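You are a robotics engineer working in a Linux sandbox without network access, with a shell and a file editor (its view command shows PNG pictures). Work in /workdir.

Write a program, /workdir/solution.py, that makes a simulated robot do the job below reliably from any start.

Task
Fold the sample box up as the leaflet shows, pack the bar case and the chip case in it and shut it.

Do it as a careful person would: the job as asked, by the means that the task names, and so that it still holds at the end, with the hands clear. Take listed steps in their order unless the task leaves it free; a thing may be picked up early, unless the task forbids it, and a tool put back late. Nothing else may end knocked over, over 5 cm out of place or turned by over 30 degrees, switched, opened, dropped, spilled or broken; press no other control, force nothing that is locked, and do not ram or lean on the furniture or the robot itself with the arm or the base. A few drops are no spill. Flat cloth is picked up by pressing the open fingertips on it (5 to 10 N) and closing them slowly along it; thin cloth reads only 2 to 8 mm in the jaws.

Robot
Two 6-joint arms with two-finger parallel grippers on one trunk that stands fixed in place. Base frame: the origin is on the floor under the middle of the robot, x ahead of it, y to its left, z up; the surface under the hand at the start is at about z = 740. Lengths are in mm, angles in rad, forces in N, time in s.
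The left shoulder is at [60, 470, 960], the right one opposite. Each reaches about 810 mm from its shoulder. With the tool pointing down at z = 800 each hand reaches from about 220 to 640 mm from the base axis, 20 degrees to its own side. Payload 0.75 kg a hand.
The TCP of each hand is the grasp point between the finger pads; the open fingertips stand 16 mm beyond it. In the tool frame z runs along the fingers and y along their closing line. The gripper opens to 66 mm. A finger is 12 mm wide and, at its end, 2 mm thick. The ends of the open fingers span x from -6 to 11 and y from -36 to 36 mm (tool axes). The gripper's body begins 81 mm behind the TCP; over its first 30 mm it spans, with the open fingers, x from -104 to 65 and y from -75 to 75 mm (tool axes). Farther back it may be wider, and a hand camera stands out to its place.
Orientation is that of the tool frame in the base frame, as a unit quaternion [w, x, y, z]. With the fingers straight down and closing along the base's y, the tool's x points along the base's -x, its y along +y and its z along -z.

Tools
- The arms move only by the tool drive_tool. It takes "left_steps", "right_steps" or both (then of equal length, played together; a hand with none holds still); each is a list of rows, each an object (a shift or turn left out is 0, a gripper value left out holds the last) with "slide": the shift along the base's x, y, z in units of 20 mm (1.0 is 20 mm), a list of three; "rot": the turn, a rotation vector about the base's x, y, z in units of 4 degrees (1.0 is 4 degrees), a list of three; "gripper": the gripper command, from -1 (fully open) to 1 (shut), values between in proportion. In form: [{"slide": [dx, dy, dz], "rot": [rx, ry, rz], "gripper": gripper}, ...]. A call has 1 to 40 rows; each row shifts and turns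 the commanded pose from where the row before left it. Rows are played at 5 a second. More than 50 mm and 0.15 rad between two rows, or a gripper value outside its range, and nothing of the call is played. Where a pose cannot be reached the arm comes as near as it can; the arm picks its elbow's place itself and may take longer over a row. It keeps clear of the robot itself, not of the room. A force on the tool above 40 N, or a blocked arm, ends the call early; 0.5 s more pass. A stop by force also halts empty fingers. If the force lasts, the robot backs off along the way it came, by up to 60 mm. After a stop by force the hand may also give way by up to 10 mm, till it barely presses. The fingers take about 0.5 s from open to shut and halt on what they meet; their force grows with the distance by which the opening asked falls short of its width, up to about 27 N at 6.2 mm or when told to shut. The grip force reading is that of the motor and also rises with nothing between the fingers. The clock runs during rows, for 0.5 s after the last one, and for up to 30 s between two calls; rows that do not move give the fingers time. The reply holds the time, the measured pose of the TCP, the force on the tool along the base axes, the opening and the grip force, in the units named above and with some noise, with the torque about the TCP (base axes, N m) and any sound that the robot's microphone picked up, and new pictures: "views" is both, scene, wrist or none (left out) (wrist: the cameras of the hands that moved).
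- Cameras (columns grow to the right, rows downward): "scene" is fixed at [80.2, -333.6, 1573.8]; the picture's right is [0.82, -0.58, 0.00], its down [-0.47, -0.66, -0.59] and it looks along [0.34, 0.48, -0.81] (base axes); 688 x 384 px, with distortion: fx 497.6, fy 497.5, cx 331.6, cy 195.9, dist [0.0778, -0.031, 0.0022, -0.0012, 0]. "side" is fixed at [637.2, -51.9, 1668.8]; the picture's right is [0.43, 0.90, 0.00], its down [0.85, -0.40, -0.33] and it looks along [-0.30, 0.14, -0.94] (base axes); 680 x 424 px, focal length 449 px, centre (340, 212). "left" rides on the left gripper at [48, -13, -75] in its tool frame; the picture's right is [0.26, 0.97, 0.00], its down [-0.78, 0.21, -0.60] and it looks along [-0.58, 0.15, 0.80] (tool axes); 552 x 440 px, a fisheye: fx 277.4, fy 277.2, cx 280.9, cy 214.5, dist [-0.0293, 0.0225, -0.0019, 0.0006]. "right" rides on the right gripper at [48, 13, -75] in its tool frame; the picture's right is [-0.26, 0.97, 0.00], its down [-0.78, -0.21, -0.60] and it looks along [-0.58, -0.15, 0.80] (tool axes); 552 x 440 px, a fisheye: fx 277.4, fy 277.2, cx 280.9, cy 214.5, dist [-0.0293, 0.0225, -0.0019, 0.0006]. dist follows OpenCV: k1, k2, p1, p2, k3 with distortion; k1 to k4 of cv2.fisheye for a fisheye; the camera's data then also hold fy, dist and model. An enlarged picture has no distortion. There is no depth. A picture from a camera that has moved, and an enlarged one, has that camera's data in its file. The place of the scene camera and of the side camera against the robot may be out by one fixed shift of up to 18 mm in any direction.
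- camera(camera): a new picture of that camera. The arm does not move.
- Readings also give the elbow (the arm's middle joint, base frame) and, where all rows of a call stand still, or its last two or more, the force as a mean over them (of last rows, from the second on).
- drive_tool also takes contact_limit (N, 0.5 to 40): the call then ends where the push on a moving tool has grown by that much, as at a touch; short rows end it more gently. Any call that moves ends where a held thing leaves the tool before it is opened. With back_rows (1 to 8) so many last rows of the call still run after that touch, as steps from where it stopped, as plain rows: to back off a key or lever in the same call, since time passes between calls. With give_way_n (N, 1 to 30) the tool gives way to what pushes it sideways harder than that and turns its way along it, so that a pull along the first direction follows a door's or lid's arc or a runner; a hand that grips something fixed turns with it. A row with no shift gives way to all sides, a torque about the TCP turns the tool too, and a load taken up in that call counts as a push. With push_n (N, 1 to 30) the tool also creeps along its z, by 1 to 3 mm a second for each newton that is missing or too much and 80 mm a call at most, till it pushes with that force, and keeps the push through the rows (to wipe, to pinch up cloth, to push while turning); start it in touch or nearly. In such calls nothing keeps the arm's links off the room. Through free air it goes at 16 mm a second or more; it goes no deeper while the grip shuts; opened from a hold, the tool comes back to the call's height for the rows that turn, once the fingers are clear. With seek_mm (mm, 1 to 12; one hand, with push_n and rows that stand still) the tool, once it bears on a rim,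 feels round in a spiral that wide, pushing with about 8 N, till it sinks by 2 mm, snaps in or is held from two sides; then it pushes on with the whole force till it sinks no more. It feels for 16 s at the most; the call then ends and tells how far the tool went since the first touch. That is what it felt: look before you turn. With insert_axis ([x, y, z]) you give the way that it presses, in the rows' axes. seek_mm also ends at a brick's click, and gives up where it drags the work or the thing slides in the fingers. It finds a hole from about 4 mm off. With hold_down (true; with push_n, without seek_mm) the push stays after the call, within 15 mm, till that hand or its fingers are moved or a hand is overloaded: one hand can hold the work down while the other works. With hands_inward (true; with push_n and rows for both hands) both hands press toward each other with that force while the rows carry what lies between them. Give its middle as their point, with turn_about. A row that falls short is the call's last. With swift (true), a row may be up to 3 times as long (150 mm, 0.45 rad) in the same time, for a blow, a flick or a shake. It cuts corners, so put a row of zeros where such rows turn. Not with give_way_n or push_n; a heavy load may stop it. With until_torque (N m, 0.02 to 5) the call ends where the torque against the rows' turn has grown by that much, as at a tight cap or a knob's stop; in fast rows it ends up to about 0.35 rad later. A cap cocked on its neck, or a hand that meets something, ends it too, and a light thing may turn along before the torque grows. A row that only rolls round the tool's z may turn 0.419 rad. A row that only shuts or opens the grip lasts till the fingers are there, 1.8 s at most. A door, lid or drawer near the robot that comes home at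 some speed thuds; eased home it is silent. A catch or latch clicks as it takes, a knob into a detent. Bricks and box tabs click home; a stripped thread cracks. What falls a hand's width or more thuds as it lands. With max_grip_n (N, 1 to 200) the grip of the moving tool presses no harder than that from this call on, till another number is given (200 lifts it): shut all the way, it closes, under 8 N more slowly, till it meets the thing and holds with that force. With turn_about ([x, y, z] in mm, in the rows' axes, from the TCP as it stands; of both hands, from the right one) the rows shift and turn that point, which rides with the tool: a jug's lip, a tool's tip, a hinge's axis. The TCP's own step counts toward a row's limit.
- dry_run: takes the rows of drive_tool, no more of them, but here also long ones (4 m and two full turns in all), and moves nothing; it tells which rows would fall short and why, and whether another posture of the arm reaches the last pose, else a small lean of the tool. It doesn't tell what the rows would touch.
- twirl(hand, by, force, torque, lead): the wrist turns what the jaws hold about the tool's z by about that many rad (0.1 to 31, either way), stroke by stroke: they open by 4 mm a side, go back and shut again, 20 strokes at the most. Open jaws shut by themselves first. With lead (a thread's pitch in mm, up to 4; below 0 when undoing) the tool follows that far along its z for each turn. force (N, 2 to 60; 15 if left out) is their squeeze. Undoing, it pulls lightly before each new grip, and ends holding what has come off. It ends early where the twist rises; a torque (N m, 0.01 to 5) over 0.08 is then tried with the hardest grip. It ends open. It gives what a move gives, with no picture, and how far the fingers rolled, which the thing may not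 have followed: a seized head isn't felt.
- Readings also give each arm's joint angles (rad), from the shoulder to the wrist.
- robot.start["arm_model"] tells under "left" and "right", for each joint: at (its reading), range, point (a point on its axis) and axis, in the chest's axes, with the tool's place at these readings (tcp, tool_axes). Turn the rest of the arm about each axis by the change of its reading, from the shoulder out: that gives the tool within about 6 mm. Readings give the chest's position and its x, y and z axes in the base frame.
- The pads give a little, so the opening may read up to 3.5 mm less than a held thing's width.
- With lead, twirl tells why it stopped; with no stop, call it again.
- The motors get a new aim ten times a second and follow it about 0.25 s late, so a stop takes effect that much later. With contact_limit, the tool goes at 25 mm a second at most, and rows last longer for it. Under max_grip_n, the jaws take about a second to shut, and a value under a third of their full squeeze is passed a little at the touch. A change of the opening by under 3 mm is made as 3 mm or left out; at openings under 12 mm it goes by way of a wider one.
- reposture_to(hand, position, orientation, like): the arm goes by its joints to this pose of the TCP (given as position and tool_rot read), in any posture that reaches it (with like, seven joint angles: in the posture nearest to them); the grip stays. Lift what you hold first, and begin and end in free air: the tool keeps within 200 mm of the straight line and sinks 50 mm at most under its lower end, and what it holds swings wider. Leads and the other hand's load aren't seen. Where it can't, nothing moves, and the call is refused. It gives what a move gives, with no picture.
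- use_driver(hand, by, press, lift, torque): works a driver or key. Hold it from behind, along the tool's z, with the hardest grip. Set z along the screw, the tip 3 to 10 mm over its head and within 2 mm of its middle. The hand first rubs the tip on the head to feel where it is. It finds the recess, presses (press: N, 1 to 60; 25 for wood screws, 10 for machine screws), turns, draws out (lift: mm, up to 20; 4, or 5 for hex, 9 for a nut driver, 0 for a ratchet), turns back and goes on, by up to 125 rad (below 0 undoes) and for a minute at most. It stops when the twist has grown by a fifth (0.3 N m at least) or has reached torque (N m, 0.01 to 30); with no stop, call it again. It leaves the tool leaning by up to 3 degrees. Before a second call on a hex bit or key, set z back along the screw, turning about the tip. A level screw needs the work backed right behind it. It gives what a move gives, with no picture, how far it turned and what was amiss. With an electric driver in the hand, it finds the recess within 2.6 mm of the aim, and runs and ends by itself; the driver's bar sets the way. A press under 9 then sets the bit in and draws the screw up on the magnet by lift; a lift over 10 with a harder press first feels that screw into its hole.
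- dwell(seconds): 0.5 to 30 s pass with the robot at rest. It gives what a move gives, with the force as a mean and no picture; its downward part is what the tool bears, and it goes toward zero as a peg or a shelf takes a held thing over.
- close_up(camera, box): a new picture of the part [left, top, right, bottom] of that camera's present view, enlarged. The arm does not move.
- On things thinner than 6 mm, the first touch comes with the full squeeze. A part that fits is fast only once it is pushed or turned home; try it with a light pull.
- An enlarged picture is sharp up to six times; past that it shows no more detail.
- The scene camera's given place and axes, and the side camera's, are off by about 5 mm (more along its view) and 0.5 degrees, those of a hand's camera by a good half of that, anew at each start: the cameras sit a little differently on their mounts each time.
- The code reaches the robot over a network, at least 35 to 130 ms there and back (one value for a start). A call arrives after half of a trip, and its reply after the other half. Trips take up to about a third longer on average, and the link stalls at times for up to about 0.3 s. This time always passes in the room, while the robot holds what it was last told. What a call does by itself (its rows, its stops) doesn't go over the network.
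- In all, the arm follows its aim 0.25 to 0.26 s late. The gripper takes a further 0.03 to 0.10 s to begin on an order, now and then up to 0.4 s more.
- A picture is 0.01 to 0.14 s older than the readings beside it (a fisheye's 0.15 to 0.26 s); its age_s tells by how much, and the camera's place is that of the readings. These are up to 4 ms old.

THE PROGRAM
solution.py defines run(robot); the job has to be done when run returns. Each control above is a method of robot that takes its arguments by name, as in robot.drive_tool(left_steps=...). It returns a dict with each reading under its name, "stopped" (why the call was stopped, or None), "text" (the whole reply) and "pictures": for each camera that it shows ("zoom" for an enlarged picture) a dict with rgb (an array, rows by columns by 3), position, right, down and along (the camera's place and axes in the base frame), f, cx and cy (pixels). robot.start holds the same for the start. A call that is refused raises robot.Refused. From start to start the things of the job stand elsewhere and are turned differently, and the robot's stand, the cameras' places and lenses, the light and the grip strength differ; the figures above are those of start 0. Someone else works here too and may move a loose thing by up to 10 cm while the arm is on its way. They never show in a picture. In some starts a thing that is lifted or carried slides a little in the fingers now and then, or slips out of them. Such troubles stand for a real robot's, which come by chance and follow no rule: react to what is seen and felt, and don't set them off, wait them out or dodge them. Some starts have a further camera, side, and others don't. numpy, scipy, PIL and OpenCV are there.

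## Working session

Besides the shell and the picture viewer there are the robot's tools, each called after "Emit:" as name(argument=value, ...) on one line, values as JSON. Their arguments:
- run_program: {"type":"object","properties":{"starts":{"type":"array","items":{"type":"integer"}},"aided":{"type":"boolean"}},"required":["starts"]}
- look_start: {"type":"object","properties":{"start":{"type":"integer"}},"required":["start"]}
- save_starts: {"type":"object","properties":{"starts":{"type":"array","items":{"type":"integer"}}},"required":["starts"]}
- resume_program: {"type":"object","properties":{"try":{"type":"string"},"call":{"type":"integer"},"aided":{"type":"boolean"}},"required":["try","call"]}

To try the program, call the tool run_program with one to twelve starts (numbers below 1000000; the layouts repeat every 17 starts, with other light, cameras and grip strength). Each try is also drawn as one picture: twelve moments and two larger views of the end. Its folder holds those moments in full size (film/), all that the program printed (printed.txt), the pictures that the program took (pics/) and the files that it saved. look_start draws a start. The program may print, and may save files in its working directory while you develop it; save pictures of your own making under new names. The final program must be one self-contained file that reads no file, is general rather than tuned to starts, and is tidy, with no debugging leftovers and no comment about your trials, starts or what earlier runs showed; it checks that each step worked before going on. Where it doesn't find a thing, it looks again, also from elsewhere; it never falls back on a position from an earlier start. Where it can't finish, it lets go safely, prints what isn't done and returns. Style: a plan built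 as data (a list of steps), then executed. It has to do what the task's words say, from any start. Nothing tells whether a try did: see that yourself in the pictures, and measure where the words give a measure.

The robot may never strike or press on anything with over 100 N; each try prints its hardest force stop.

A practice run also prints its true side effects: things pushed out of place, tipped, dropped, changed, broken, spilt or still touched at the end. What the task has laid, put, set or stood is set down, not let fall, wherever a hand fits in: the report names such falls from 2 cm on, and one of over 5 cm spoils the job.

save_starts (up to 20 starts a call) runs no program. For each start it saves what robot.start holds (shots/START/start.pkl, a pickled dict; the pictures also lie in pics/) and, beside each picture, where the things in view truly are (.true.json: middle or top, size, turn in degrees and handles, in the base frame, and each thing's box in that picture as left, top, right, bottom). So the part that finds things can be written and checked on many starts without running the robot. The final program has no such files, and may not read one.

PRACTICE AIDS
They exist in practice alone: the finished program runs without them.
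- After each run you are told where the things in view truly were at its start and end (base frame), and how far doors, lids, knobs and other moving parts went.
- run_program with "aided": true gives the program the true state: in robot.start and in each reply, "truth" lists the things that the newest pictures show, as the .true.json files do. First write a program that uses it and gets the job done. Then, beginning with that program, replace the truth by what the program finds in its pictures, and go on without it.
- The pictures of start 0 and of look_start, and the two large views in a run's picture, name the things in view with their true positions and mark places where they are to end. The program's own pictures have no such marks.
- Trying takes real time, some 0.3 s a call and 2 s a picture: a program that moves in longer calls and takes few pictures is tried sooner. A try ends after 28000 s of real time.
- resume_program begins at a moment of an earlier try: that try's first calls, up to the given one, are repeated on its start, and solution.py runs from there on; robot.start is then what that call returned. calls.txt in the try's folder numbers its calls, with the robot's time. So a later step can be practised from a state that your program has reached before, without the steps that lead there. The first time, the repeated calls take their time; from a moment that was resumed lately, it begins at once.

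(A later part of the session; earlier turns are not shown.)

```bash
cd /workdir; cat src/3_sight.py
```

```text
# ---------------------------------------------------------------- seeing

def white_of(rgb):
    """The colour that a camera gives to the table, scaled to a mean of 1."""
    pixels = cv2.GaussianBlur(rgb.astype(np.float32), (0, 0), 1.5).reshape(-1, 3) + 2
    light = pixels.mean(1)
    pixels = pixels[(light > np.percentile(light, 70)) & (pixels.max(1) < 252)]
    warmth = np.log(pixels[:, 0] / pixels[:, 2])
    white = np.median(pixels[np.abs(warmth - np.percentile(warmth, 30)) < 0.06], 0)
    return white / white.mean()


def sample(image, pixels, border=cv2.BORDER_CONSTANT):
    pixels = pixels.astype(np.float32)
    return cv2.remap(image, pixels[..., 0], pixels[..., 1], cv2.INTER_LINEAR, borderMode=border)


class View:
    """A picture with its camera's lens and pose."""

    def __init__(self, shot, white):
        self.shot, self.white = shot, white
        self.eye = np.array(shot['position'], float)
        self.axes = np.column_stack([shot['right'], shot['down'], shot['along']])
        self.colour = cv2.GaussianBlur(shot['rgb'].astype(np.float32), (0, 0), 0.7) / white.astype(np.float32)
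        self.light = self.colour.mean(-1) + 4
        self.lit = np.percentile(self.light, 92)

    def project(self, points):
        shot = self.shot
        x, y, z = np.moveaxis((points - self.eye) @ self.axes, -1, 0)
        if shot.get('model') == 'fisheye':
            radius = np.maximum(np.hypot(x, y), 1e-9)
            angle = np.minimum(np.arctan2(radius, z), 1.6)
            scale = angle * np.polyval([*shot['dist'][::-1], 1], angle ** 2) / radius
            x, y = x * scale, y * scale
        else:
            x, y = x / np.maximum(z, 1e-3), y / np.maximum(z, 1e-3)
            if shot.get('model'):
                k1, k2, p1, p2, k3 = shot['dist']
                square = np.minimum(x * x + y * y, 1.2)
                scale = np.polyval([k3, k2, k1, 1], square)
                x, y = (x * scale + 2 * p1 * x * y + p2 * (square + 2 * x * x),
                        y * scale + 2 * p2 * x * y + p1 * (square + 2 * y * y))
        pixels = np.stack([shot['cx'] + shot['f'] * x, shot['cy'] + shot.get('fy', shot['f']) * y], -1)
        return np.clip(pixels, -9999, 9999)

    def shows(self, pixels):
        return ((pixels > 3) & (pixels < vec(*self.light.shape[::-1]) - 4)).all(-1)

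    def evidence(self, paint):
        """1 on and inside what has the paint, -1 on bare ground, 0 on what is dark or of another colour."""
        smooth = cv2.GaussianBlur(self.colour, (0, 0), 1.0)
        light, hue = smooth.mean(-1) + 4, cv2.cvtColor(smooth, cv2.COLOR_RGB2HSV)[..., 0]
        own = (smooth @ paint.tint > paint.share * light) & (cos(hue - paint.hue) > cos(paint.spread))
        ground = (np.ptp(smooth, axis=-1) < 0.2 * light) & (light > 0.42 * self.lit)
        own = np.uint8(own & (light > 0.1 * self.lit))
        cv2.drawContours(own, cv2.findContours(own, cv2.RETR_EXTERNAL, cv2.CHAIN_APPROX_SIMPLE)[0], -1, 1, cv2.FILLED)
        return np.where(own, 1, -1 * ground).astype(np.float32)


def locate(thing, views, yaws, reach, cell=4.0):
    """Search the table within reach of the thing's last place; return the best match (up to 1 a view) and its pose."""
    half = int((reach + 340) / cell)
    steps = np.arange(-half, half + 1) * cell
    ground = np.dstack([*np.meshgrid(thing.pose[0] + steps, thing.pose[1] + steps), np.full((len(steps),) * 2, TABLE)])
    plans = [sample(view.evidence(thing.paint), view.project(ground)) for view in views]
    size = int(340 / cell)
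    best = -np.inf, None
    for yaw in yaws:
        turns, shifts = thing.placed(vec(*thing.pose[:2], yaw))
        score, area = 0, 0
        for view, plan in zip(views, plans):
            shape = np.zeros((2 * size + 1,) * 2, np.uint8)
            for corners, turn, shift in zip(thing.corners, turns, shifts):
                rays = corners @ turn.T + shift - view.eye
                cast = view.eye[:2] + rays[:, :2] * (TABLE - view.eye[2]) / np.minimum(rays[:, 2:], -10)
                cv2.fillConvexPoly(shape, cv2.convexHull(np.int32(16 * ((cast - thing.pose[:2]) / cell + size))), 1, shift=4)
            pattern = 2.0 * shape - cv2.dilate(shape, np.ones((7, 7), np.uint8))
            score = score + cv2.matchTemplate(plan, pattern.astype(np.float32), cv2.TM_CCORR)
            area += np.abs(pattern).sum() / len(views)
        row, column = np.unravel_index(score.argmax(), score.shape)
        if score[row, column] / area > best[0]:
            best = score[row, column] / area, vec(*(thing.pose[:2] + (vec(column, row) - half + size) * cell), yaw)
    return best


def scan(thing, view, crease):
    """The angle of a crease at which the thing best covers its colour; a hidden crease keeps its angle."""
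    across, down = np.meshgrid(np.arange(-1.2, 1.2, 0.025), np.arange(-0.9, 0.9, 0.025))
    rays = np.dstack([np.sin(across) * np.cos(down), np.sin(down), np.cos(across) * np.cos(down)]).reshape(-1, 3)
    rays = rays @ view.axes.T
    evidence = sample(view.evidence(thing.paint), view.project(view.eye + rays)[None])[0]
    rays, evidence = rays[evidence != 0], evidence[evidence != 0]
    expected = thing.angles[crease]

    def score(angle):
        covered = np.isfinite(thing.depth(thing.placed(angles={crease: angle}), view.eye, rays))
        return evidence[covered].sum() - 0.3 * abs(angle - expected)

    return max([expected, *range(0, 130, 5)], key=score)


def visible_edges(thing, view, placed):
    """The edge samples in sight: their numbers, pixels, outward normals, and which of them face bare ground."""
    points, tangents = thing.edges(placed)
    pixels = view.project(points)
    seen = np.flatnonzero(view.shows(pixels))
    rays = points[seen] - view.eye
    seen = seen[thing.depth(placed, view.eye, rays) > 1 - 0.7 / norm(rays)]
    rays = unit(points[seen] - view.eye)
    aside = unit(np.cross(rays, tangents[seen]))
    free = [[np.isinf(thing.depth(placed, view.eye, rays + s * gap * aside)) for gap in (0.001, 0.012)] for s in (1, -1)]
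    free = np.all(free, 1)
    aside[free[1]] *= -1
    along = unit(view.project(points[seen] + 0.1 * tangents[seen]) - pixels[seen])
    normals = along[:, ::-1] * vec(1, -1)
    normals *= np.sign(((view.project(points[seen] + 0.1 * aside) - pixels[seen]) * normals).sum(1))[:, None]
    return seen, pixels[seen], normals, free[0] != free[1]


def strongest(steps, allowed, offsets, span):
    """For each profile the offset of its highest allowed step, and whether there is one."""
    score = np.where(allowed, steps, 0) * (1 - 0.5 * (offsets / span) ** 2)
    rows, best = np.arange(len(score)), np.clip(score.argmax(1), 1, len(offsets) - 2)
    before, peak, after = (steps[rows, best + k] for k in (-1, 0, 1))
    fine = np.clip(0.5 * (before - after) / np.minimum(before - 2 * peak + after, -1e-6), -1, 1)
    return offsets[best] + 0.5 * fine, score.max(1) > 2


def profiles(image, pixels, normals, span):
    """Across each edge sample: the offsets, the fall of the image there, and its values inside and outside."""
    offsets = np.arange(-span - 3, span + 3.1, 0.5)
    values = sample(image, pixels[:, None] + normals[:, None] * offsets[:, None], cv2.BORDER_REPLICATE)
    return offsets[6:-6], values[:, 4:-8] - values[:, 8:-4], values[:, :-12], values[:, 12:]


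def outline_offsets(thing, view, pixels, normals, span):
    """How far outward of each pixel the thing's colour gives way to the ground, and where it does so at all."""
    offsets, steps, inside, outside = profiles(view.colour @ thing.paint.tint, pixels, normals, span)
    _, _, light_inside, light_outside = profiles(view.light, pixels, normals, span)
    allowed = (inside > thing.paint.share * light_inside) & (outside / light_outside < 0.55 * inside / light_inside)
    return strongest(steps, allowed & (light_outside > 0.75 * light_inside), offsets, span)


def robust_step(jacobian, offsets, found, span, weight, pull):
    """The change of the unknowns that best explains the edge offsets, and its information matrix."""
    step = np.zeros(len(pull))
    for turn in range(6):
        misfit = (offsets - jacobian @ step) / max(0.8, span / (2 + turn))
        weights = found / (1 + misfit ** 2) ** 2 / max(1, span / 4) ** 2
        information = jacobian.T @ (jacobian * weights[:, None]) + weight
        step = np.linalg.solve(information, jacobian.T @ (weights * offsets) + pull)
    return step, information


Fit = namedtuple('Fit', 'change covariance angles found against')


def fit(thing, view, camera, covariance, first=np.zeros(3), spans=(24, 16, 10, 6, 4, 3, 3)):
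    """Fit the thing's outline to a hand's picture.

    The unknowns are the change of its pose (3), of the arm's joint errors (6), of the camera's seat (3)
    and of its doubtful creases. camera gives the camera's pose for such joint errors.
    """
    creases = [name for name, doubt in thing.doubts.items() if doubt]
    weight = np.linalg.inv(block_diag(covariance, np.diag([0.004 ** 2] * 3 + [thing.doubts[c] ** 2 for c in creases])))
    nudges = np.diag([0.05] * 3 + [1e-4] * 9 + [0.05] * len(creases))

    def pose_all(unknowns):
        view.eye, axes = camera(unknowns[3:9])
        view.axes = axes @ rotation(unknowns[9:12])
        angles = {c: thing.angles[c] + change for c, change in zip(creases, unknowns[12:])}
        return thing.placed(thing.pose + unknowns[:3], angles), angles

    unknowns = np.r_[first, np.zeros(len(weight) - 3)]
    for span in spans:
        seen, pixels, normals, outer = visible_edges(thing, view, pose_all(unknowns)[0])
        if outer.sum() < 12:
            return Fit(np.zeros(9), covariance, {}, 0, 0)
        seen, pixels, normals = seen[outer], pixels[outer], normals[outer]
        offsets, found = outline_offsets(thing, view, pixels, normals, span)
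        jacobian = np.empty((len(seen), len(unknowns)))
        for i, nudge in enumerate(nudges):
            points = thing.edges(pose_all(unknowns + nudge)[0])[0][seen]
            jacobian[:, i] = ((view.project(points) - pixels) * normals).sum(1) / nudge[i]
        step, information = robust_step(jacobian, offsets, found, span, weight, -weight @ unknowns)
        unknowns += step
    found &= np.abs(offsets - jacobian @ step) < 2
    across = pixels + normals * np.arange(-5, 6)[:, None, None]
    evidence, light = sample(view.evidence(thing.paint), across), sample(view.light, across)
    against = ~found & (np.abs(evidence.mean(0)) > 0.9) & (light.min(0) > np.maximum(0.7 * light.max(0), 0.25 * view.lit))
    return Fit(unknowns[:9], np.linalg.inv(information)[:9, :9], pose_all(unknowns)[1], found.sum(), against.sum())


def finger_outline(opening, eye):
    """Points on both fingers' outlines as seen from eye, with the edges' directions and outward normals."""
    samples = []
    for s in (1, -1):
        corners = np.array([(x, s * (opening / 2 + y), -up) for up in (0, 45)
                            for low, high, inner, outer in [vec(-1.82, 8.02, 0.05, 1.9) + up * vec(-0.345, 0.208, 0.092, 0.407)]
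                            for x, y in ((low, inner), (high, inner), (high, outer), (low, outer))])
        faces = [unit(np.cross(corners[(i + 1) % 4] - corners[i], corners[i + 4] - corners[i])) for i in range(4)]
        faces = [face * np.sign(face @ (corners[i] - corners.mean(0))) for i, face in enumerate(faces)]
        edges = [(i, i + 4, faces[i - 1], faces[i], np.linspace(0.05, 1, 20)) for i in range(4)]
        edges += [(i, i + 1, faces[i], vec(0, 0, 1), np.linspace(0.15, 0.85, 8)) for i in (0, 2)]
        for a, b, face, other, shares in edges:
            if (face @ (eye - corners[a])) * (other @ (eye - corners[a])) < 0:
                run = corners[b] - corners[a]
                samples += [(corners[a] + share * run, unit(run), face + other) for share in shares]
    return np.moveaxis(np.array(samples), 1, 0)


def fit_seat(view, eye, axes, opening):
    """Where a hand's camera truly sits in the fingertips' frame, from the dark fingers in its picture."""
    points, tangents, outward = finger_outline(opening, eye)
    weight = np.diag(1 / vec(3, 3, 3, 0.005, 0.005, 0.005) ** 2)

    def project(unknowns, points):
        view.eye, view.axes = eye + unknowns[:3], rotation(unknowns[3:]) @ axes
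        return view.project(points)

    unknowns = np.zeros(6)
    for span in (18, 12, 6, 3, 2):
        pixels = project(unknowns, points)
        normals = unit(view.project(points + 0.1 * tangents) - pixels)[:, ::-1] * vec(1, -1)
        normals *= np.sign(((view.project(points + 0.1 * outward) - pixels) * normals).sum(1))[:, None]
        offsets, steps, inside, outside = profiles(-view.light, pixels, normals, span)
        offsets, found = strongest(steps, (outside < 1.7 * inside) & (steps > 8), offsets, span)
        jacobian = np.column_stack([((project(unknowns + nudge, points) - pixels) * normals).sum(1) / nudge.sum()
                                    for nudge in np.diag([0.05] * 3 + [5e-4] * 3)])
        unknowns += robust_step(jacobian, offsets, found, span, weight, -weight @ unknowns)[0]
    return unknowns
```

```bash
cd /workdir; cat src/4_moving.py src/5_tracking.py
```

```text
# ---------------------------------------------------------------- moving

ROOM = Frame()
ROW = 0.2


def row_between(start, end):
    """The row that takes the commanded pose of the fingertips toward an end, and the pose that it reaches."""
    grasp = [tips - 16 * axes[:, 2] for tips, axes in (start, end)]
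    shift, turn = grasp[1] - grasp[0], rotvec(end[1] @ start[1].T)
    share = 1 / max(1, norm(shift) / 48, norm(turn) / 0.145)
    axes = rotation(share * turn) @ start[1]
    row = {'slide': (share * shift / 20).tolist(), 'rot': (np.degrees(share * turn) / 4).tolist()}
    return row, (grasp[0] + share * shift + 16 * axes[:, 2], axes)


class Hand:
    """One arm, and the commands that bring its fingertips to a pose in spite of its soft joints."""
    LAG = vec(2.6, 18.8, 8, 2.6, 3.4, 3.3) / 1000           # rad by which friction holds a joint back
    STIFFNESS = vec(150, 300, 230, 70, 50, 15) * 1000       # N mm per rad
    SAG = vec(0, 35, -10, 0, 3, 0) / 1000                   # rad, and below per mm of the hand's lever
    SAG_BY_LEVER = vec(0, -80, -10, 50, 160, 0) / 1e6

    def __init__(self, rig, side):
        self.rig, self.side = rig, side
        self.arm = Arm(rig.reply['arm_model'][side], vec(*rig.reply['chest position']))
        self.own = Frame(mirror=1 if side == 'left' else -1)
        self.errors, self.sense = np.zeros((2, 6))
        self.carrying = False
        self.halt()

    def halt(self):
        """Take the pose that is read as the one that is commanded, as the robot does at a stop."""
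        self.sent, self.aimed, self.trim = self.read(), self.joints(), np.zeros(6)

    def read(self):
        w, *xyz = self.rig.reply[f'{self.side}_tool_rot']
        axes = Rotation.from_quat([*xyz, w]).as_matrix()
        return vec(*self.rig.reply[f'{self.side}_position']) + 16 * axes[:, 2], axes

    def joints(self):
        return self.arm.inverse(*self.read(), vec(*self.rig.reply[f'{self.side}_joint angles'])[Arm.JOINTS])

    @property
    def width(self):
        return self.rig.reply[f'{self.side}_width']

    def aim(self):
        return self.arm.forward(self.aimed + self.errors)[:2]

    def here(self):
        tips, axes = self.aim()
        return Pose(ROOM, tips - vec(0, 0, TABLE), axes, None)

    def miss(self):
        """The shift and the turn from where the hand is to where it is meant to be."""
        (tips, axes), (true_tips, true_axes, _) = self.aim(), self.arm.forward(self.joints() + self.errors)
        return tips - true_tips, rotvec(axes @ true_axes.T)

    def ease(self, pose):
        return self.arm.ease(*pose.in_room())

    def command(self, joints, sense, push):
        """The pose to command for true joints that are reached in a sense while exerting a force."""
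        _, axes, jacobian = self.arm.forward(joints)
        lever = -jacobian[2] - np.cross(jacobian[3:].T, -110 * axes[:, 2])[:, 2]
        give = self.SAG + self.SAG_BY_LEVER * lever + self.LAG * sense + jacobian[:3].T @ push / self.STIFFNESS
        tips, axes, _ = self.arm.forward(joints - self.errors + give)
        return tips + self.trim[:3], rotation(self.trim[3:]) @ axes

    def work(self, *poses, speed=120, spin=32, push=(0, 0, 0), rest=0):
        """Pass through poses in straight lines, exerting a force given in their frame, then stand for some rows."""
        push = poses[0].frame.in_room()[1] @ vec(*push)
        (tips, axes), joints, commands = self.aim(), self.joints() + self.errors, []
        for pose in poses:
            end_tips, end_axes = pose.in_room()
            shift, turn = end_tips - tips, rotvec(end_axes @ axes.T)
            count = int(max(norm(shift) / speed, np.degrees(norm(turn)) / spin) / ROW - 1e-6) + 1
            for share in np.arange(1, count + 1) / count:
                change = self.arm.inverse(tips + share * shift, rotation(share * turn) @ axes, joints) - joints
                joints = joints + change
                sense = self.sense = np.where(np.abs(change) > 4e-4, np.sign(change), self.sense)
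                if push.any():
                    strain = self.arm.forward(joints)[2][:3].T @ push / self.STIFFNESS
                    sense = np.where(np.abs(change) > 3e-3, sense, 0.7 * np.clip(2 * strain / self.LAG, -1, 1))
                commands.append((self.command(joints, sense, push), pose.opening))
            tips, axes = end_tips, end_axes
        for row in range(rest):
            commands.append((self.command(joints, 0, push) if push.any() and row >= 2 else commands[-1][0], None))
        self.play(commands)
        self.aimed = joints - self.errors

    def play(self, commands):
        while commands:
            rows, sent = [], [self.sent]
            for target, opening in commands[:40]:
                row, reached = row_between(sent[-1], target)
                rows.append(row if opening is None else {**row, 'gripper': float(np.clip(1 - opening / 33, -1, 1))})
                sent.append(reached)
            reply = self.rig.call('drive_tool', **{f'{self.side}_steps': rows})
            stop, done = reply['stopped'], len(rows)
            if stop and 'left the tool' in stop and not self.carrying:
                row = re.search(r'row (\d+)', stop)
                done = int(row[1]) if row else done
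                self.sent = sent[done]
                self.rig.take_up_commands()
            elif stop:
                for hand in self.rig.hands.values():
                    hand.halt()
                raise Trouble(stop.split(';')[0])
            elif 'out of reach' in reply['text']:
                self.sent, self.aimed = sent[done], self.joints()
                raise Trouble(f'the {self.side} hand fell short')
            self.sent, commands = sent[done], commands[done:]

    def go(self, *poses, gain=1.0, **how):
        """Move through free air, and trim later commands by the miss."""
        self.work(*poses, **how)
        shift, turn = self.miss()
        self.trim += gain * np.r_[np.clip(shift, -8, 8), 0.5 * turn]

    def settle(self):
        for _ in range(3):
            if norm(self.miss()[0]) > 0.8:
                self.go(self.here(), gain=0.6)

    def travel(self, pose, speed=200):
        """Go straight to a pose, turning the tool the way that the joints allow."""
        (start, _), end = self.aim(), pose.in_room()
        first, last = self.aimed + self.errors, self.arm.solve(*end)
        count = int(np.abs(last - first).max() / 0.4) + 1
        way = [Pose(ROOM, start + share * (end[0] - start) - vec(0, 0, TABLE),
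                    self.arm.forward(first + share * (last - first))[1], pose.opening)
               for share in np.arange(1, count) / count]
        self.go(*way, pose, speed=speed, rest=1)

    def jaws(self, opening, rest=3):
        self.work(self.here().opened(opening), rest=rest)

    def rise(self, height, speed=120):
        here = self.here()
        if here.tips[2] < height - 1:
            self.work(here.shifted(0, 0, height - here.tips[2]), speed=speed)

    def back_off(self, distance):
        here = self.here()
        self.work(here.shifted(*-distance * here.axes[:, 2]), speed=80)


class Rig:
    """The robot, its latest readings and its two hands."""

    def __init__(self, robot):
        self.robot, self.reply, self.clicks = robot, robot.start, 0
        self.hands = {side: Hand(self, side) for side in HANDS}

    def call(self, name, **arguments):
        try:
            reply = getattr(self.robot, name)(**arguments)
        except self.robot.Refused as refusal:
            raise Trouble(f'{name} was refused: {refusal}') from refusal
        if 'left_position' in reply:
            self.reply = reply
        self.clicks += sum(line.count('click') for line in reply['text'].splitlines() if line.startswith('heard'))
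        return reply

    def wait(self, seconds):
        self.call('dwell', seconds=seconds)

    def picture(self, camera):
        return self.call('camera', camera=camera)['pictures'][camera]

    def take_up_commands(self):
        """Command again what a harmless stop has reset."""
        self.call('drive_tool', **{f'{side}_steps': [row_between(hand.read(), hand.sent)[0]]
                                   for side, hand in self.hands.items()})


# ---------------------------------------------------------------- keeping track

class Eye:
    """A hand's camera and its seat in the fingertips' frame."""

    def __init__(self, hand, shot):
        tips, axes = hand.read()
        view = View(shot, np.ones(3))
        self.hand, self.seats = hand, []
        self.told = axes.T @ (view.eye - tips), axes.T @ view.axes
        self.seat = self.told

    def refine(self, view):
        """Improve the seat with one more picture of the open fingers."""
        self.seats.append(fit_seat(View(view.shot, view.white), *self.told, self.hand.width))
        change = np.median(self.seats, 0)
        self.seat = self.told[0] + change[:3], rotation(change[3:]) @ self.told[1]

    def camera(self, shot, errors):
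        """The camera's pose at a shot, as a function of a change of the joint errors."""
        view, arm = View(shot, np.ones(3)), self.hand.arm
        axes = Rotation.from_matrix(view.axes @ self.told[1].T).as_matrix()
        joints = arm.inverse(view.eye - axes @ self.told[0], axes, self.hand.joints()) + errors

        def pose(change):
            tips, axes, _ = arm.forward(joints + change)
            return tips + axes @ self.seat[0], axes @ self.seat[1]

        return pose


class Tracker:
    """The things' poses and the arms' joint errors, kept as one Gaussian that each hand's picture narrows."""
    PASSING = np.diag([0] * 3 + [0.003 ** 2] * 6)       # the part of the joint errors that changes with posture

    def __init__(self, rig, things):
        shots = rig.reply['pictures']
        self.rig, self.things = rig, things
        self.whites = {camera: white_of(shot['rgb']) for camera, shot in shots.items()}
        self.eyes = {side: Eye(hand, shots[side]) for side, hand in rig.hands.items()}
        self.errors = {side: np.zeros(6) for side in HANDS}
        self.slots = {side: np.arange(6) + 6 * i for i, side in enumerate(HANDS)}
        self.slots.update({thing.name: np.arange(3) + 12 + 3 * i for i, thing in enumerate(things)})
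        self.covariance = np.diag([0.03 ** 2] * 12 + [1.0] * 3 * len(things))

    def view(self, camera):
        view = View(self.rig.picture(camera), self.whites[camera])
        if camera in self.eyes:
            view.eye, view.axes = self.eyes[camera].camera(view.shot, self.errors[camera])(0)
        return view

    def loosen(self, thing, shift, turn):
        """Allow for a thing having moved."""
        slot = self.slots[thing.name]
        self.covariance[slot, slot] += vec(shift, shift, turn) ** 2

    def search(self, thing, views, yaws, reach):
        """Look for a thing all over the table; return whether it was found."""
        score, pose = locate(thing, views, yaws, reach)
        if score > 0.5:
            thing.pose = pose
            self.loosen(thing, 30, 8)
        return score > 0.5

    def update(self, thing, side, view, wide=False):
        """Take in a hand's picture of a thing; return how many edge points it bore out, None if it disagrees."""
        chosen = np.r_[self.slots[thing.name], self.slots[side]]
        prior = self.covariance[np.ix_(chosen, chosen)] + self.PASSING
        camera = self.eyes[side].camera(view.shot, self.errors[side])
        first = np.zeros(3)
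        if wide:
            view.eye, view.axes = camera(0)
            first = locate(thing, [view], thing.pose[2] + np.arange(-12, 13, 6), 60)[1] - thing.pose
        result = fit(thing, view, camera, prior, first)
        surprise = np.abs(result.change) / np.sqrt(np.diag(prior))
        if result.against > 8 + 0.2 * result.found or surprise[:3].max() > 4:
            return None
        gain = self.covariance[:, chosen] @ np.linalg.inv(prior)
        change = gain @ result.change
        self.covariance -= gain @ (prior - result.covariance) @ gain.T
        for other in self.things:
            other.pose = other.pose + change[self.slots[other.name]]
        for name, hand in self.rig.hands.items():
            self.errors[name] = self.errors[name] + change[self.slots[name]]
            hand.errors = hand.errors + change[self.slots[name]]
        self.rig.hands[side].errors = self.errors[side] + result.change[3:] - change[self.slots[side]]
        thing.angles.update(result.angles)
        return result.found
```

```bash
cd /workdir; sed -n 1,330p src/6_job.py
```

```text
# ---------------------------------------------------------------- the job

U, V, Z = np.eye(3)
SIGN = {'far': 1, 'near': -1, 'back': 1, 'front': -1}
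WORKPLACE = 370                             # x of the box's base, midway between the hands
FOR_SIDE = {'near': 381, 'far': 367}        # its x while a side is folded: clear of the robot and of the leaflet
STATIONS = [((330, 300, 215), -60), ((300, 230, 240), 70), ((330, 130, 240), 0), ((400, 200, 240), -130)]
SIDINGS = [Frame((285, -370, 90)), Frame((455, -370, 90))]

Hold = namedtuple('Hold', 'role point lean force opening heading twist', defaults=[56, 90, 0])
ON_FRONT_WALL = Hold('front', (0, -120, 1), 28, 18)
ON_BACK_WALL = Hold('back', (0, 100, 1), 28, 18)
BY_FAR_SIDE = Hold('back', (72, 20, 41), 30, 16, 44)
IN_BASE = Hold('front', (0, 0, 1), 22, 18)
OVER_INNER_WALL = Hold('front', (0, -48, 61), 55, 16)
ON_WALL_TOP = Hold('front', (0, -51, 61), 62, 14)


def toward(angle):
    """The direction of a panel behind the base that has turned up by an angle."""
    return vec(0, cos(angle), sin(angle))


def on_lid(wall, lid, along, off=0):
    """A point along the lid from its hinge, and off it to the outside."""
    return vec(0, 56.5, 1.5) + 58.1 * toward(wall) + along * toward(wall + lid) + off * toward(wall + lid - 90)


class Job:
    def __init__(self, robot):
        self.rig = Rig(robot)
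        self.box = sample_box()
        self.cases = {'bar case': case('bar case', 95, 50, BLUE), 'chip case': case('chip case', 80, 52, RED)}
        self.tracker = Tracker(self.rig, [self.box, *self.cases.values()])
        self.holding, self.attempt = None, 0

    def hand(self, role):
        return self.rig.hands['left' if SIGN[role] == self.box.mirror else 'right']

    # ------------------------------------------------------------ looking

    def look(self, hand, thing, *creases, wide=False):
        """Bring a thing's pose up to date from where a hand is, searching the named creases widely."""
        view = self.tracker.view(hand.side)
        self.tracker.loosen(thing, *((25, 8) if wide else (4, 1.5)))
        for crease in creases:
            thing.angles[crease], thing.doubts[crease] = scan(thing, view, crease), 8.0
        found = self.tracker.update(thing, hand.side, view, wide)
        thing.doubts.update(dict.fromkeys(creases, 3.0))
        if found is None:
            raise Trouble(f'the {thing.name} is not as it was')
        return found

    def expect(self, hand, crease, angle, least, most=130):
        """Check that a crease has come to rest near an angle."""
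        self.box.angles[crease] = angle
        self.look(hand, self.box, crease)
        if not least <= self.box.angles[crease] <= most:
            raise Trouble(f'the {crease} stands at {self.box.angles[crease]:.0f} degrees')

    def expect_card(self, hand, panel):
        if not 0.8 < hand.width < 4:
            raise Trouble(f'the {panel} is not in the jaws')

    def find(self, things, yaws):
        """Search for things with every camera, if need be with the hands elsewhere."""
        for station in STATIONS:
            self.clear_hands(station)
            views = [self.tracker.view(camera) for camera in self.tracker.whites]
            things = [thing for thing in things if not self.tracker.search(thing, views, yaws, 520)]
            if not things:
                return
        raise Trouble(f'the {things[0].name} is nowhere to be seen')

    def study(self, hand, stations, wide=False):
        """Learn a hand's errors from pictures of the flat blank in different postures."""
        good = 0
        for place, heading, lean in stations:
            hand.travel(hand.own.at(place, rot_x(-lean) @ rot_z(heading) @ DOWN, 66))
            view = self.tracker.view(hand.side)
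            self.tracker.eyes[hand.side].refine(view)
            good += (self.tracker.update(self.box, hand.side, view, wide and not good) or 0) > 30
        self.withdraw(hand)
        if good < 2:
            raise Trouble(f'the {hand.side} hand does not see the blank clearly')

    def survey(self):
        self.box.mirror = 1
        self.find(self.tracker.things, range(-180, 180, 6))
        yaw = self.box.pose[2]
        if abs(yaw) > 90:
            self.box.mirror, self.box.pose[2] = -1, yaw - 180 * np.sign(yaw)
        for hand in self.rig.hands.values():
            self.study(hand, [((330, 200, 220), -50, 0), ((330, 70, 200), 0, 15), ((360, 80, 220), 50, 0)], wide=True)

    def calibrate(self):
        for hand in self.rig.hands.values():
            self.study(hand, [((370, 170, 150), -90, 15), ((330, 60, 130), -20, 40), ((370, 0, 150), 60, 25),
                              ((370, 90, 120), 0, 0), ((420, 60, 150), -130, 10)])

    # ------------------------------------------------------------ coming and going

    def rise(self, hand):
        hand.rise(max(130, self.box.extent()[2] + 35) if hand is self.hand('back') else 130)

    def withdraw(self, hand, station=STATIONS[0]):
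        place, heading = station
        pose = hand.own.at(place, rot_z(heading) @ DOWN, 66)
        if norm(pose.in_room()[0] - hand.aim()[0]) > 15:
            self.rise(hand)
            hand.travel(pose)

    def clear_hands(self, station=STATIONS[0]):
        self.release()
        for hand in self.rig.hands.values():
            self.withdraw(hand, station)

    def approach(self, hand, pose, height=60):
        """Come down to a pose, with a last look from above it."""
        hand.travel(pose.shifted(0, 0, height))
        self.look(hand, pose.frame)
        hand.go(pose, rest=1)
        hand.settle()

    def holding_pose(self, hold):
        s = SIGN[hold.role]
        axes = rot_z(hold.twist) @ rot_x(-s * hold.lean) @ rot_z(hold.heading * s) @ DOWN
        return self.box.at(hold.point + 5 * axes[:, 0] * np.sign(axes[2, 0]), axes, hold.opening)

    def press(self, hold):
        hand, pose = self.hand(hold.role), self.holding_pose(hold)
        self.approach(hand, pose if hold == BY_FAR_SIDE else pose.shifted(0, 0, 5), 45)
        self.holding = hold
        if hold == BY_FAR_SIDE:
            hand.jaws(0)
            self.expect_card(hand, 'far side')
        hand.work(pose.opened(None), push=-hold.force * Z, rest=2)

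    def release(self):
        """Lift the holding hand clear before it moves aside, so that it does not drag the box."""
        if self.holding:
            hold, self.holding = self.holding, None
            hand = self.hand(hold.role)
            hand.work(hand.here().shifted(0, 0, 1 if hold == BY_FAR_SIDE else 8), rest=1)
            if hold == BY_FAR_SIDE:
                hand.jaws(24, rest=2)
            hand.rise(130)

    def hold(self, hold):
        """Have one hand keep the box down at the workplace."""
        if hold == self.holding:
            return
        same_hand = hold and self.holding and hold.role == self.holding.role
        self.release()
        if hold:
            if not same_hand:
                self.centre()
            self.press(hold)

    def drag(self, *shifts):
        """Lead the holding fingers through shifts along the table; the box goes with them."""
        hand, force = self.hand(self.holding.role), self.holding.force
        poses = [hand.here().shifted(*shift, 0) for shift in shifts]
        hand.work(*poses, push=force * np.r_[0.5 * unit(shifts[-1]), -1], speed=50, rest=1)
        hand.work(poses[-1], push=-force * Z, rest=2)
        self.tracker.loosen(self.box, 8, 3)

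    def slide(self, place):
        self.drag(place - self.box.pose[:2])
        self.box.pose[:2] = place

    def straighten(self):
        """Pin the base with one hand while the other draws the blank's farther end round."""
        yaw = self.box.pose[2]
        twist = -self.box.mirror * yaw
        role, other = ('back', 'front') if twist > 0 else ('front', 'back')
        pin = Hold(other, (0, 0, 1), 25, 8, 12, twist=twist)
        self.press(pin)
        self.press(Hold(role, (0, SIGN[role] * 140, 1), 25, 18, 12, twist=twist))
        spoke = self.box.in_room()[1] @ self.holding.point
        self.drag(*[(rot_z(-share * yaw) @ spoke - spoke)[:2] for share in (0.25, 0.5, 0.75, 1)])
        self.box.pose[2] = 0
        self.release()
        self.holding = pin

    def centre(self, x=WORKPLACE, slack=20, skew=10):
        """Slide and turn the box to where both hands reach all of it, keeping it from swinging out to the leaflet."""
        for turn in range(7):
            self.clear_hands()
            for hand in self.rig.hands.values():
                self.look(hand, self.box, wide=turn and hand.side == 'left')
            crooked = abs(self.box.pose[2]) > skew and self.box.angles['front wall'] < 15
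            place = vec(min(x, 510 - self.box.extent()[0]) if crooked else x, 0)
            if norm(place - self.box.pose[:2]) > (25 if crooked else slack):
                roles = ['front'] if self.box.angles['back wall'] > 15 else ['front', 'back']
                holds = [Hold(role, (0, 5, 1), lean, 12, 12, twist=-self.box.mirror * self.box.pose[2])
                         for role in roles for lean in (10, 20, 32)]
                self.press(max(holds, key=lambda h: min(self.hand(h.role).ease(self.holding_pose(h)), 0.3) - h.lean / 500))
                self.slide(place)
            elif crooked:
                self.straighten()
            else:
                return
        raise Trouble('the box does not come to the workplace')

    # ------------------------------------------------------------ folding

    def lift_edge(self, hand, crease, edge, outward, axes, span):
        """Pinch a flat panel between its free edge and a fingertip pressed down behind its crease, and roll it up."""
        def pinch(roll, opening, height=0):
            pivot = vec(*edge, CARD + height) - span * outward
            return self.box.at(pivot, about(np.cross(outward, Z), roll) @ axes, opening, -outward)

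        if self.box.angles[crease] >= 6:
            return
        wide, push = min(66, span + 4), -14 * Z - 3 * outward
        self.approach(hand, pinch(-1.5, wide, 5))
        hand.work(pinch(-1.5, wide), push=-14 * Z, speed=30, rest=1)
        hand.work(pinch(-1.5, span - 1.5).opened(span - 5), push=push, rest=3)
        hand.work(*[pinch(roll, span - 2).opened(None) for roll in np.linspace(5, 30, 5)], push=0.75 * push, rest=18)
        hand.work(pinch(30, 66, 2), rest=2)
        hand.work(pinch(10, 66, 10), pinch(5, 66, 45), rest=1)
        self.expect(hand, crease, 13, 6)

    def fold_side(self, end):
        """Lift a side, get a fingertip under it and bend it far over, as it springs back by a third."""
        hand, crease, s = self.hand('back'), f'{end} side', SIGN[end]
        axes = rot_x(-15) @ rot_z(-90) @ DOWN

        def tip(u, z, lean):
            return self.box.at((s * u, 25, z), rot_y(s * lean) @ axes, 66, s * U)

        def behind(angle, lean):
            return tip(71.5 + 46 * cos(angle) + 1.5 * sin(angle), 1.5 + 46 * sin(angle) - 1.5 * cos(angle), lean)

        for _ in range(3):
            if abs(self.box.pose[0] - FOR_SIDE[end]) > 6:
                self.slide(vec(FOR_SIDE[end], self.box.pose[1]))
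                self.look(self.hand('front'), self.box)
        self.lift_edge(hand, crease, (s * 129.5, 25), s * U, axes, 64.5)
        hand.travel(tip(135, 45 if self.box.angles[crease] < 30 else 80, 3))
        hand.go(tip(135, 3, 3), rest=1)
        arc = [behind(angle, lean) for angle, lean in ((45, 6), (60, 6), (80, 3), (100, 0), (120, 0), (139, 0))]
        hand.work(tip(124, 3, 4), tip(116, 18, 6), *arc, speed=60)
        hand.work(behind(150, -5), push=(10 + 3 * self.attempt) * vec(-s * sin(146), 0, cos(146)), speed=30, rest=1)
        self.rig.wait(10)
        hand.work(*arc[-2:0:-1], tip(100, 110, 0), speed=80, rest=1)
        for ear in ('back', 'front'):
            self.box.angles[f'{end} {ear} ear'], self.box.doubts[f'{end} {ear} ear'] = -8, 8.0
        self.expect(hand, crease, 87, 83)

    def fold_ear(self, end, role):
        """Grip an ear from above and swing it far round its crease."""
        hand, crease, s, e = self.hand(role), f'{end} {role} ear', SIGN[end], SIGN[role]

        def swung(angle, opening=None):
            side = self.box.angles[f'{end} side']
            up, inward = vec(s * cos(side), 0, sin(side)), vec(-s * sin(side), 0, cos(side))
            point = vec(s * 71.5, e * 53.3, 1.5) + 33 * up + 45 * (e * cos(angle) * V + sin(angle) * inward)
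            return self.box.at(point, rot_z(s * e * (angle - 90)) @ DOWN, opening)

        start = self.box.angles[crease]
        self.approach(hand, swung(start, 50), 65)
        hand.jaws(0)
        self.expect_card(hand, crease)
        hand.work(*[swung(angle) for angle in np.arange(153, start, -6.2)[::-1]])
        self.rig.wait(9)
        self.expect_card(hand, crease)
        hand.work(*[swung(angle) for angle in np.linspace(146, 92, 10)])
        hand.jaws(20, rest=1)
        hand.work(swung(92).shifted(0, 0, 80), rest=1)
        self.expect(hand, crease, 91, 84)

    def raise_front_wall(self):
        """Lift the inner wall's edge, get a fingertip under it and push the front wall up against the ears."""
        hand = self.hand('front')

        def tip(v, z, lean=35, opening=52):
            return self.box.at((50, v, z), rot_x(lean) @ DOWN, opening, -V)

        arc = [tip(-56.5 - 50 * cos(angle) - 1.5 * sin(angle), 1.5 + 50 * sin(angle) - 1.5 * cos(angle), lean)
               for angle, lean in ((55, 35), (75, 33), (93, 30))]
        self.lift_edge(hand, 'inner wall', (50, -180.3), -V, DOWN, 62.5)
        hand.travel(tip(-192, 50, 20, 60))
        hand.go(tip(-188, 3), rest=1)
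        hand.work(tip(-170, 3), tip(-160, 25), tip(-143, 48), tip(-110, 44), *arc, speed=45)
        self.rig.wait(6)
        hand.work(arc[1], arc[0], tip(-110, 50, 35, 60), tip(-150, 110, 35, 60), rest=1)
        self.expect(hand, 'front wall', 50, 38)

    def roll_in_inner_wall(self):
        """Push the inner wall over the ears and down, then pinch it against the front wall."""
        hand = self.hand('front')

        def behind(wall, inner, lean, along=40, off=0):
            top = wall + np.clip(inner - wall - 22, 0, 95)
            point = (vec(-14, -56.5, 1.5) + 57.8 * toward(180 - wall) + 6.9 * toward(180 - top)
                     + along * toward(180 - inner) + (1.5 + off) * toward(270 - inner))
            return self.box.at(point, rot_x(lean) @ DOWN, 66 if inner < 170 else min(66, (point[1] + 60) / cos(lean)), V)

        def pinch(lean, opening):
            return self.box.at((-14, -58, 13), rot_x(lean) @ DOWN, opening, -V)

        self.rig.clicks = 0
        hand.travel(behind(48, 58, 42, 70, 35))
        hand.go(behind(48, 58, 42, 48, 35), behind(48, 58, 42, 40, 12), rest=1)
        hand.work(behind(52, 64, 42), behind(62, 80, 40), behind(75, 105, 40), behind(86, 130, 36, 44),
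                  behind(90, 155, 30, 46), behind(90, 175, 25, 47), speed=50)
        hand.work(*[behind(90, angle, np.interp(angle, (175, 235), (25, 6)), 49) for angle in range(180, 251, 5)],
                  speed=25, rest=2)
        for lean, opening in ((8, 22), (16, 15), (22, 10)):
            hand.work(pinch(lean, opening).opened(opening - 6), spin=10, rest=4)
        hand.jaws(0, rest=6)
        hand.work(pinch(0, 10).opened(None), rest=4)
        hand.jaws(hand.width + 20, rest=2)
        hand.rise(100)
        hand.work(self.box.at((-14, -130, 120), rot_x(15) @ DOWN, 66), rest=1)
        self.box.angles.update({'wall top': 80, 'inner wall': 100})
        self.box.doubts.update({'wall top': 3.0, 'inner wall': 3.0})
        self.expect(hand, 'front wall', 90, 80)

    def seat_tabs(self):
        """Press on the wall's top till the tabs click into their slots."""
        self.centre()
        self.press(Hold('front', (0, -50, 61), 35, 16 + 3 * self.attempt))
        self.release()
        if self.rig.clicks < 2:
            raise Trouble('the tabs have not clicked home')
        self.box.angles.update({'wall top': 85, 'inner wall': 95})
```

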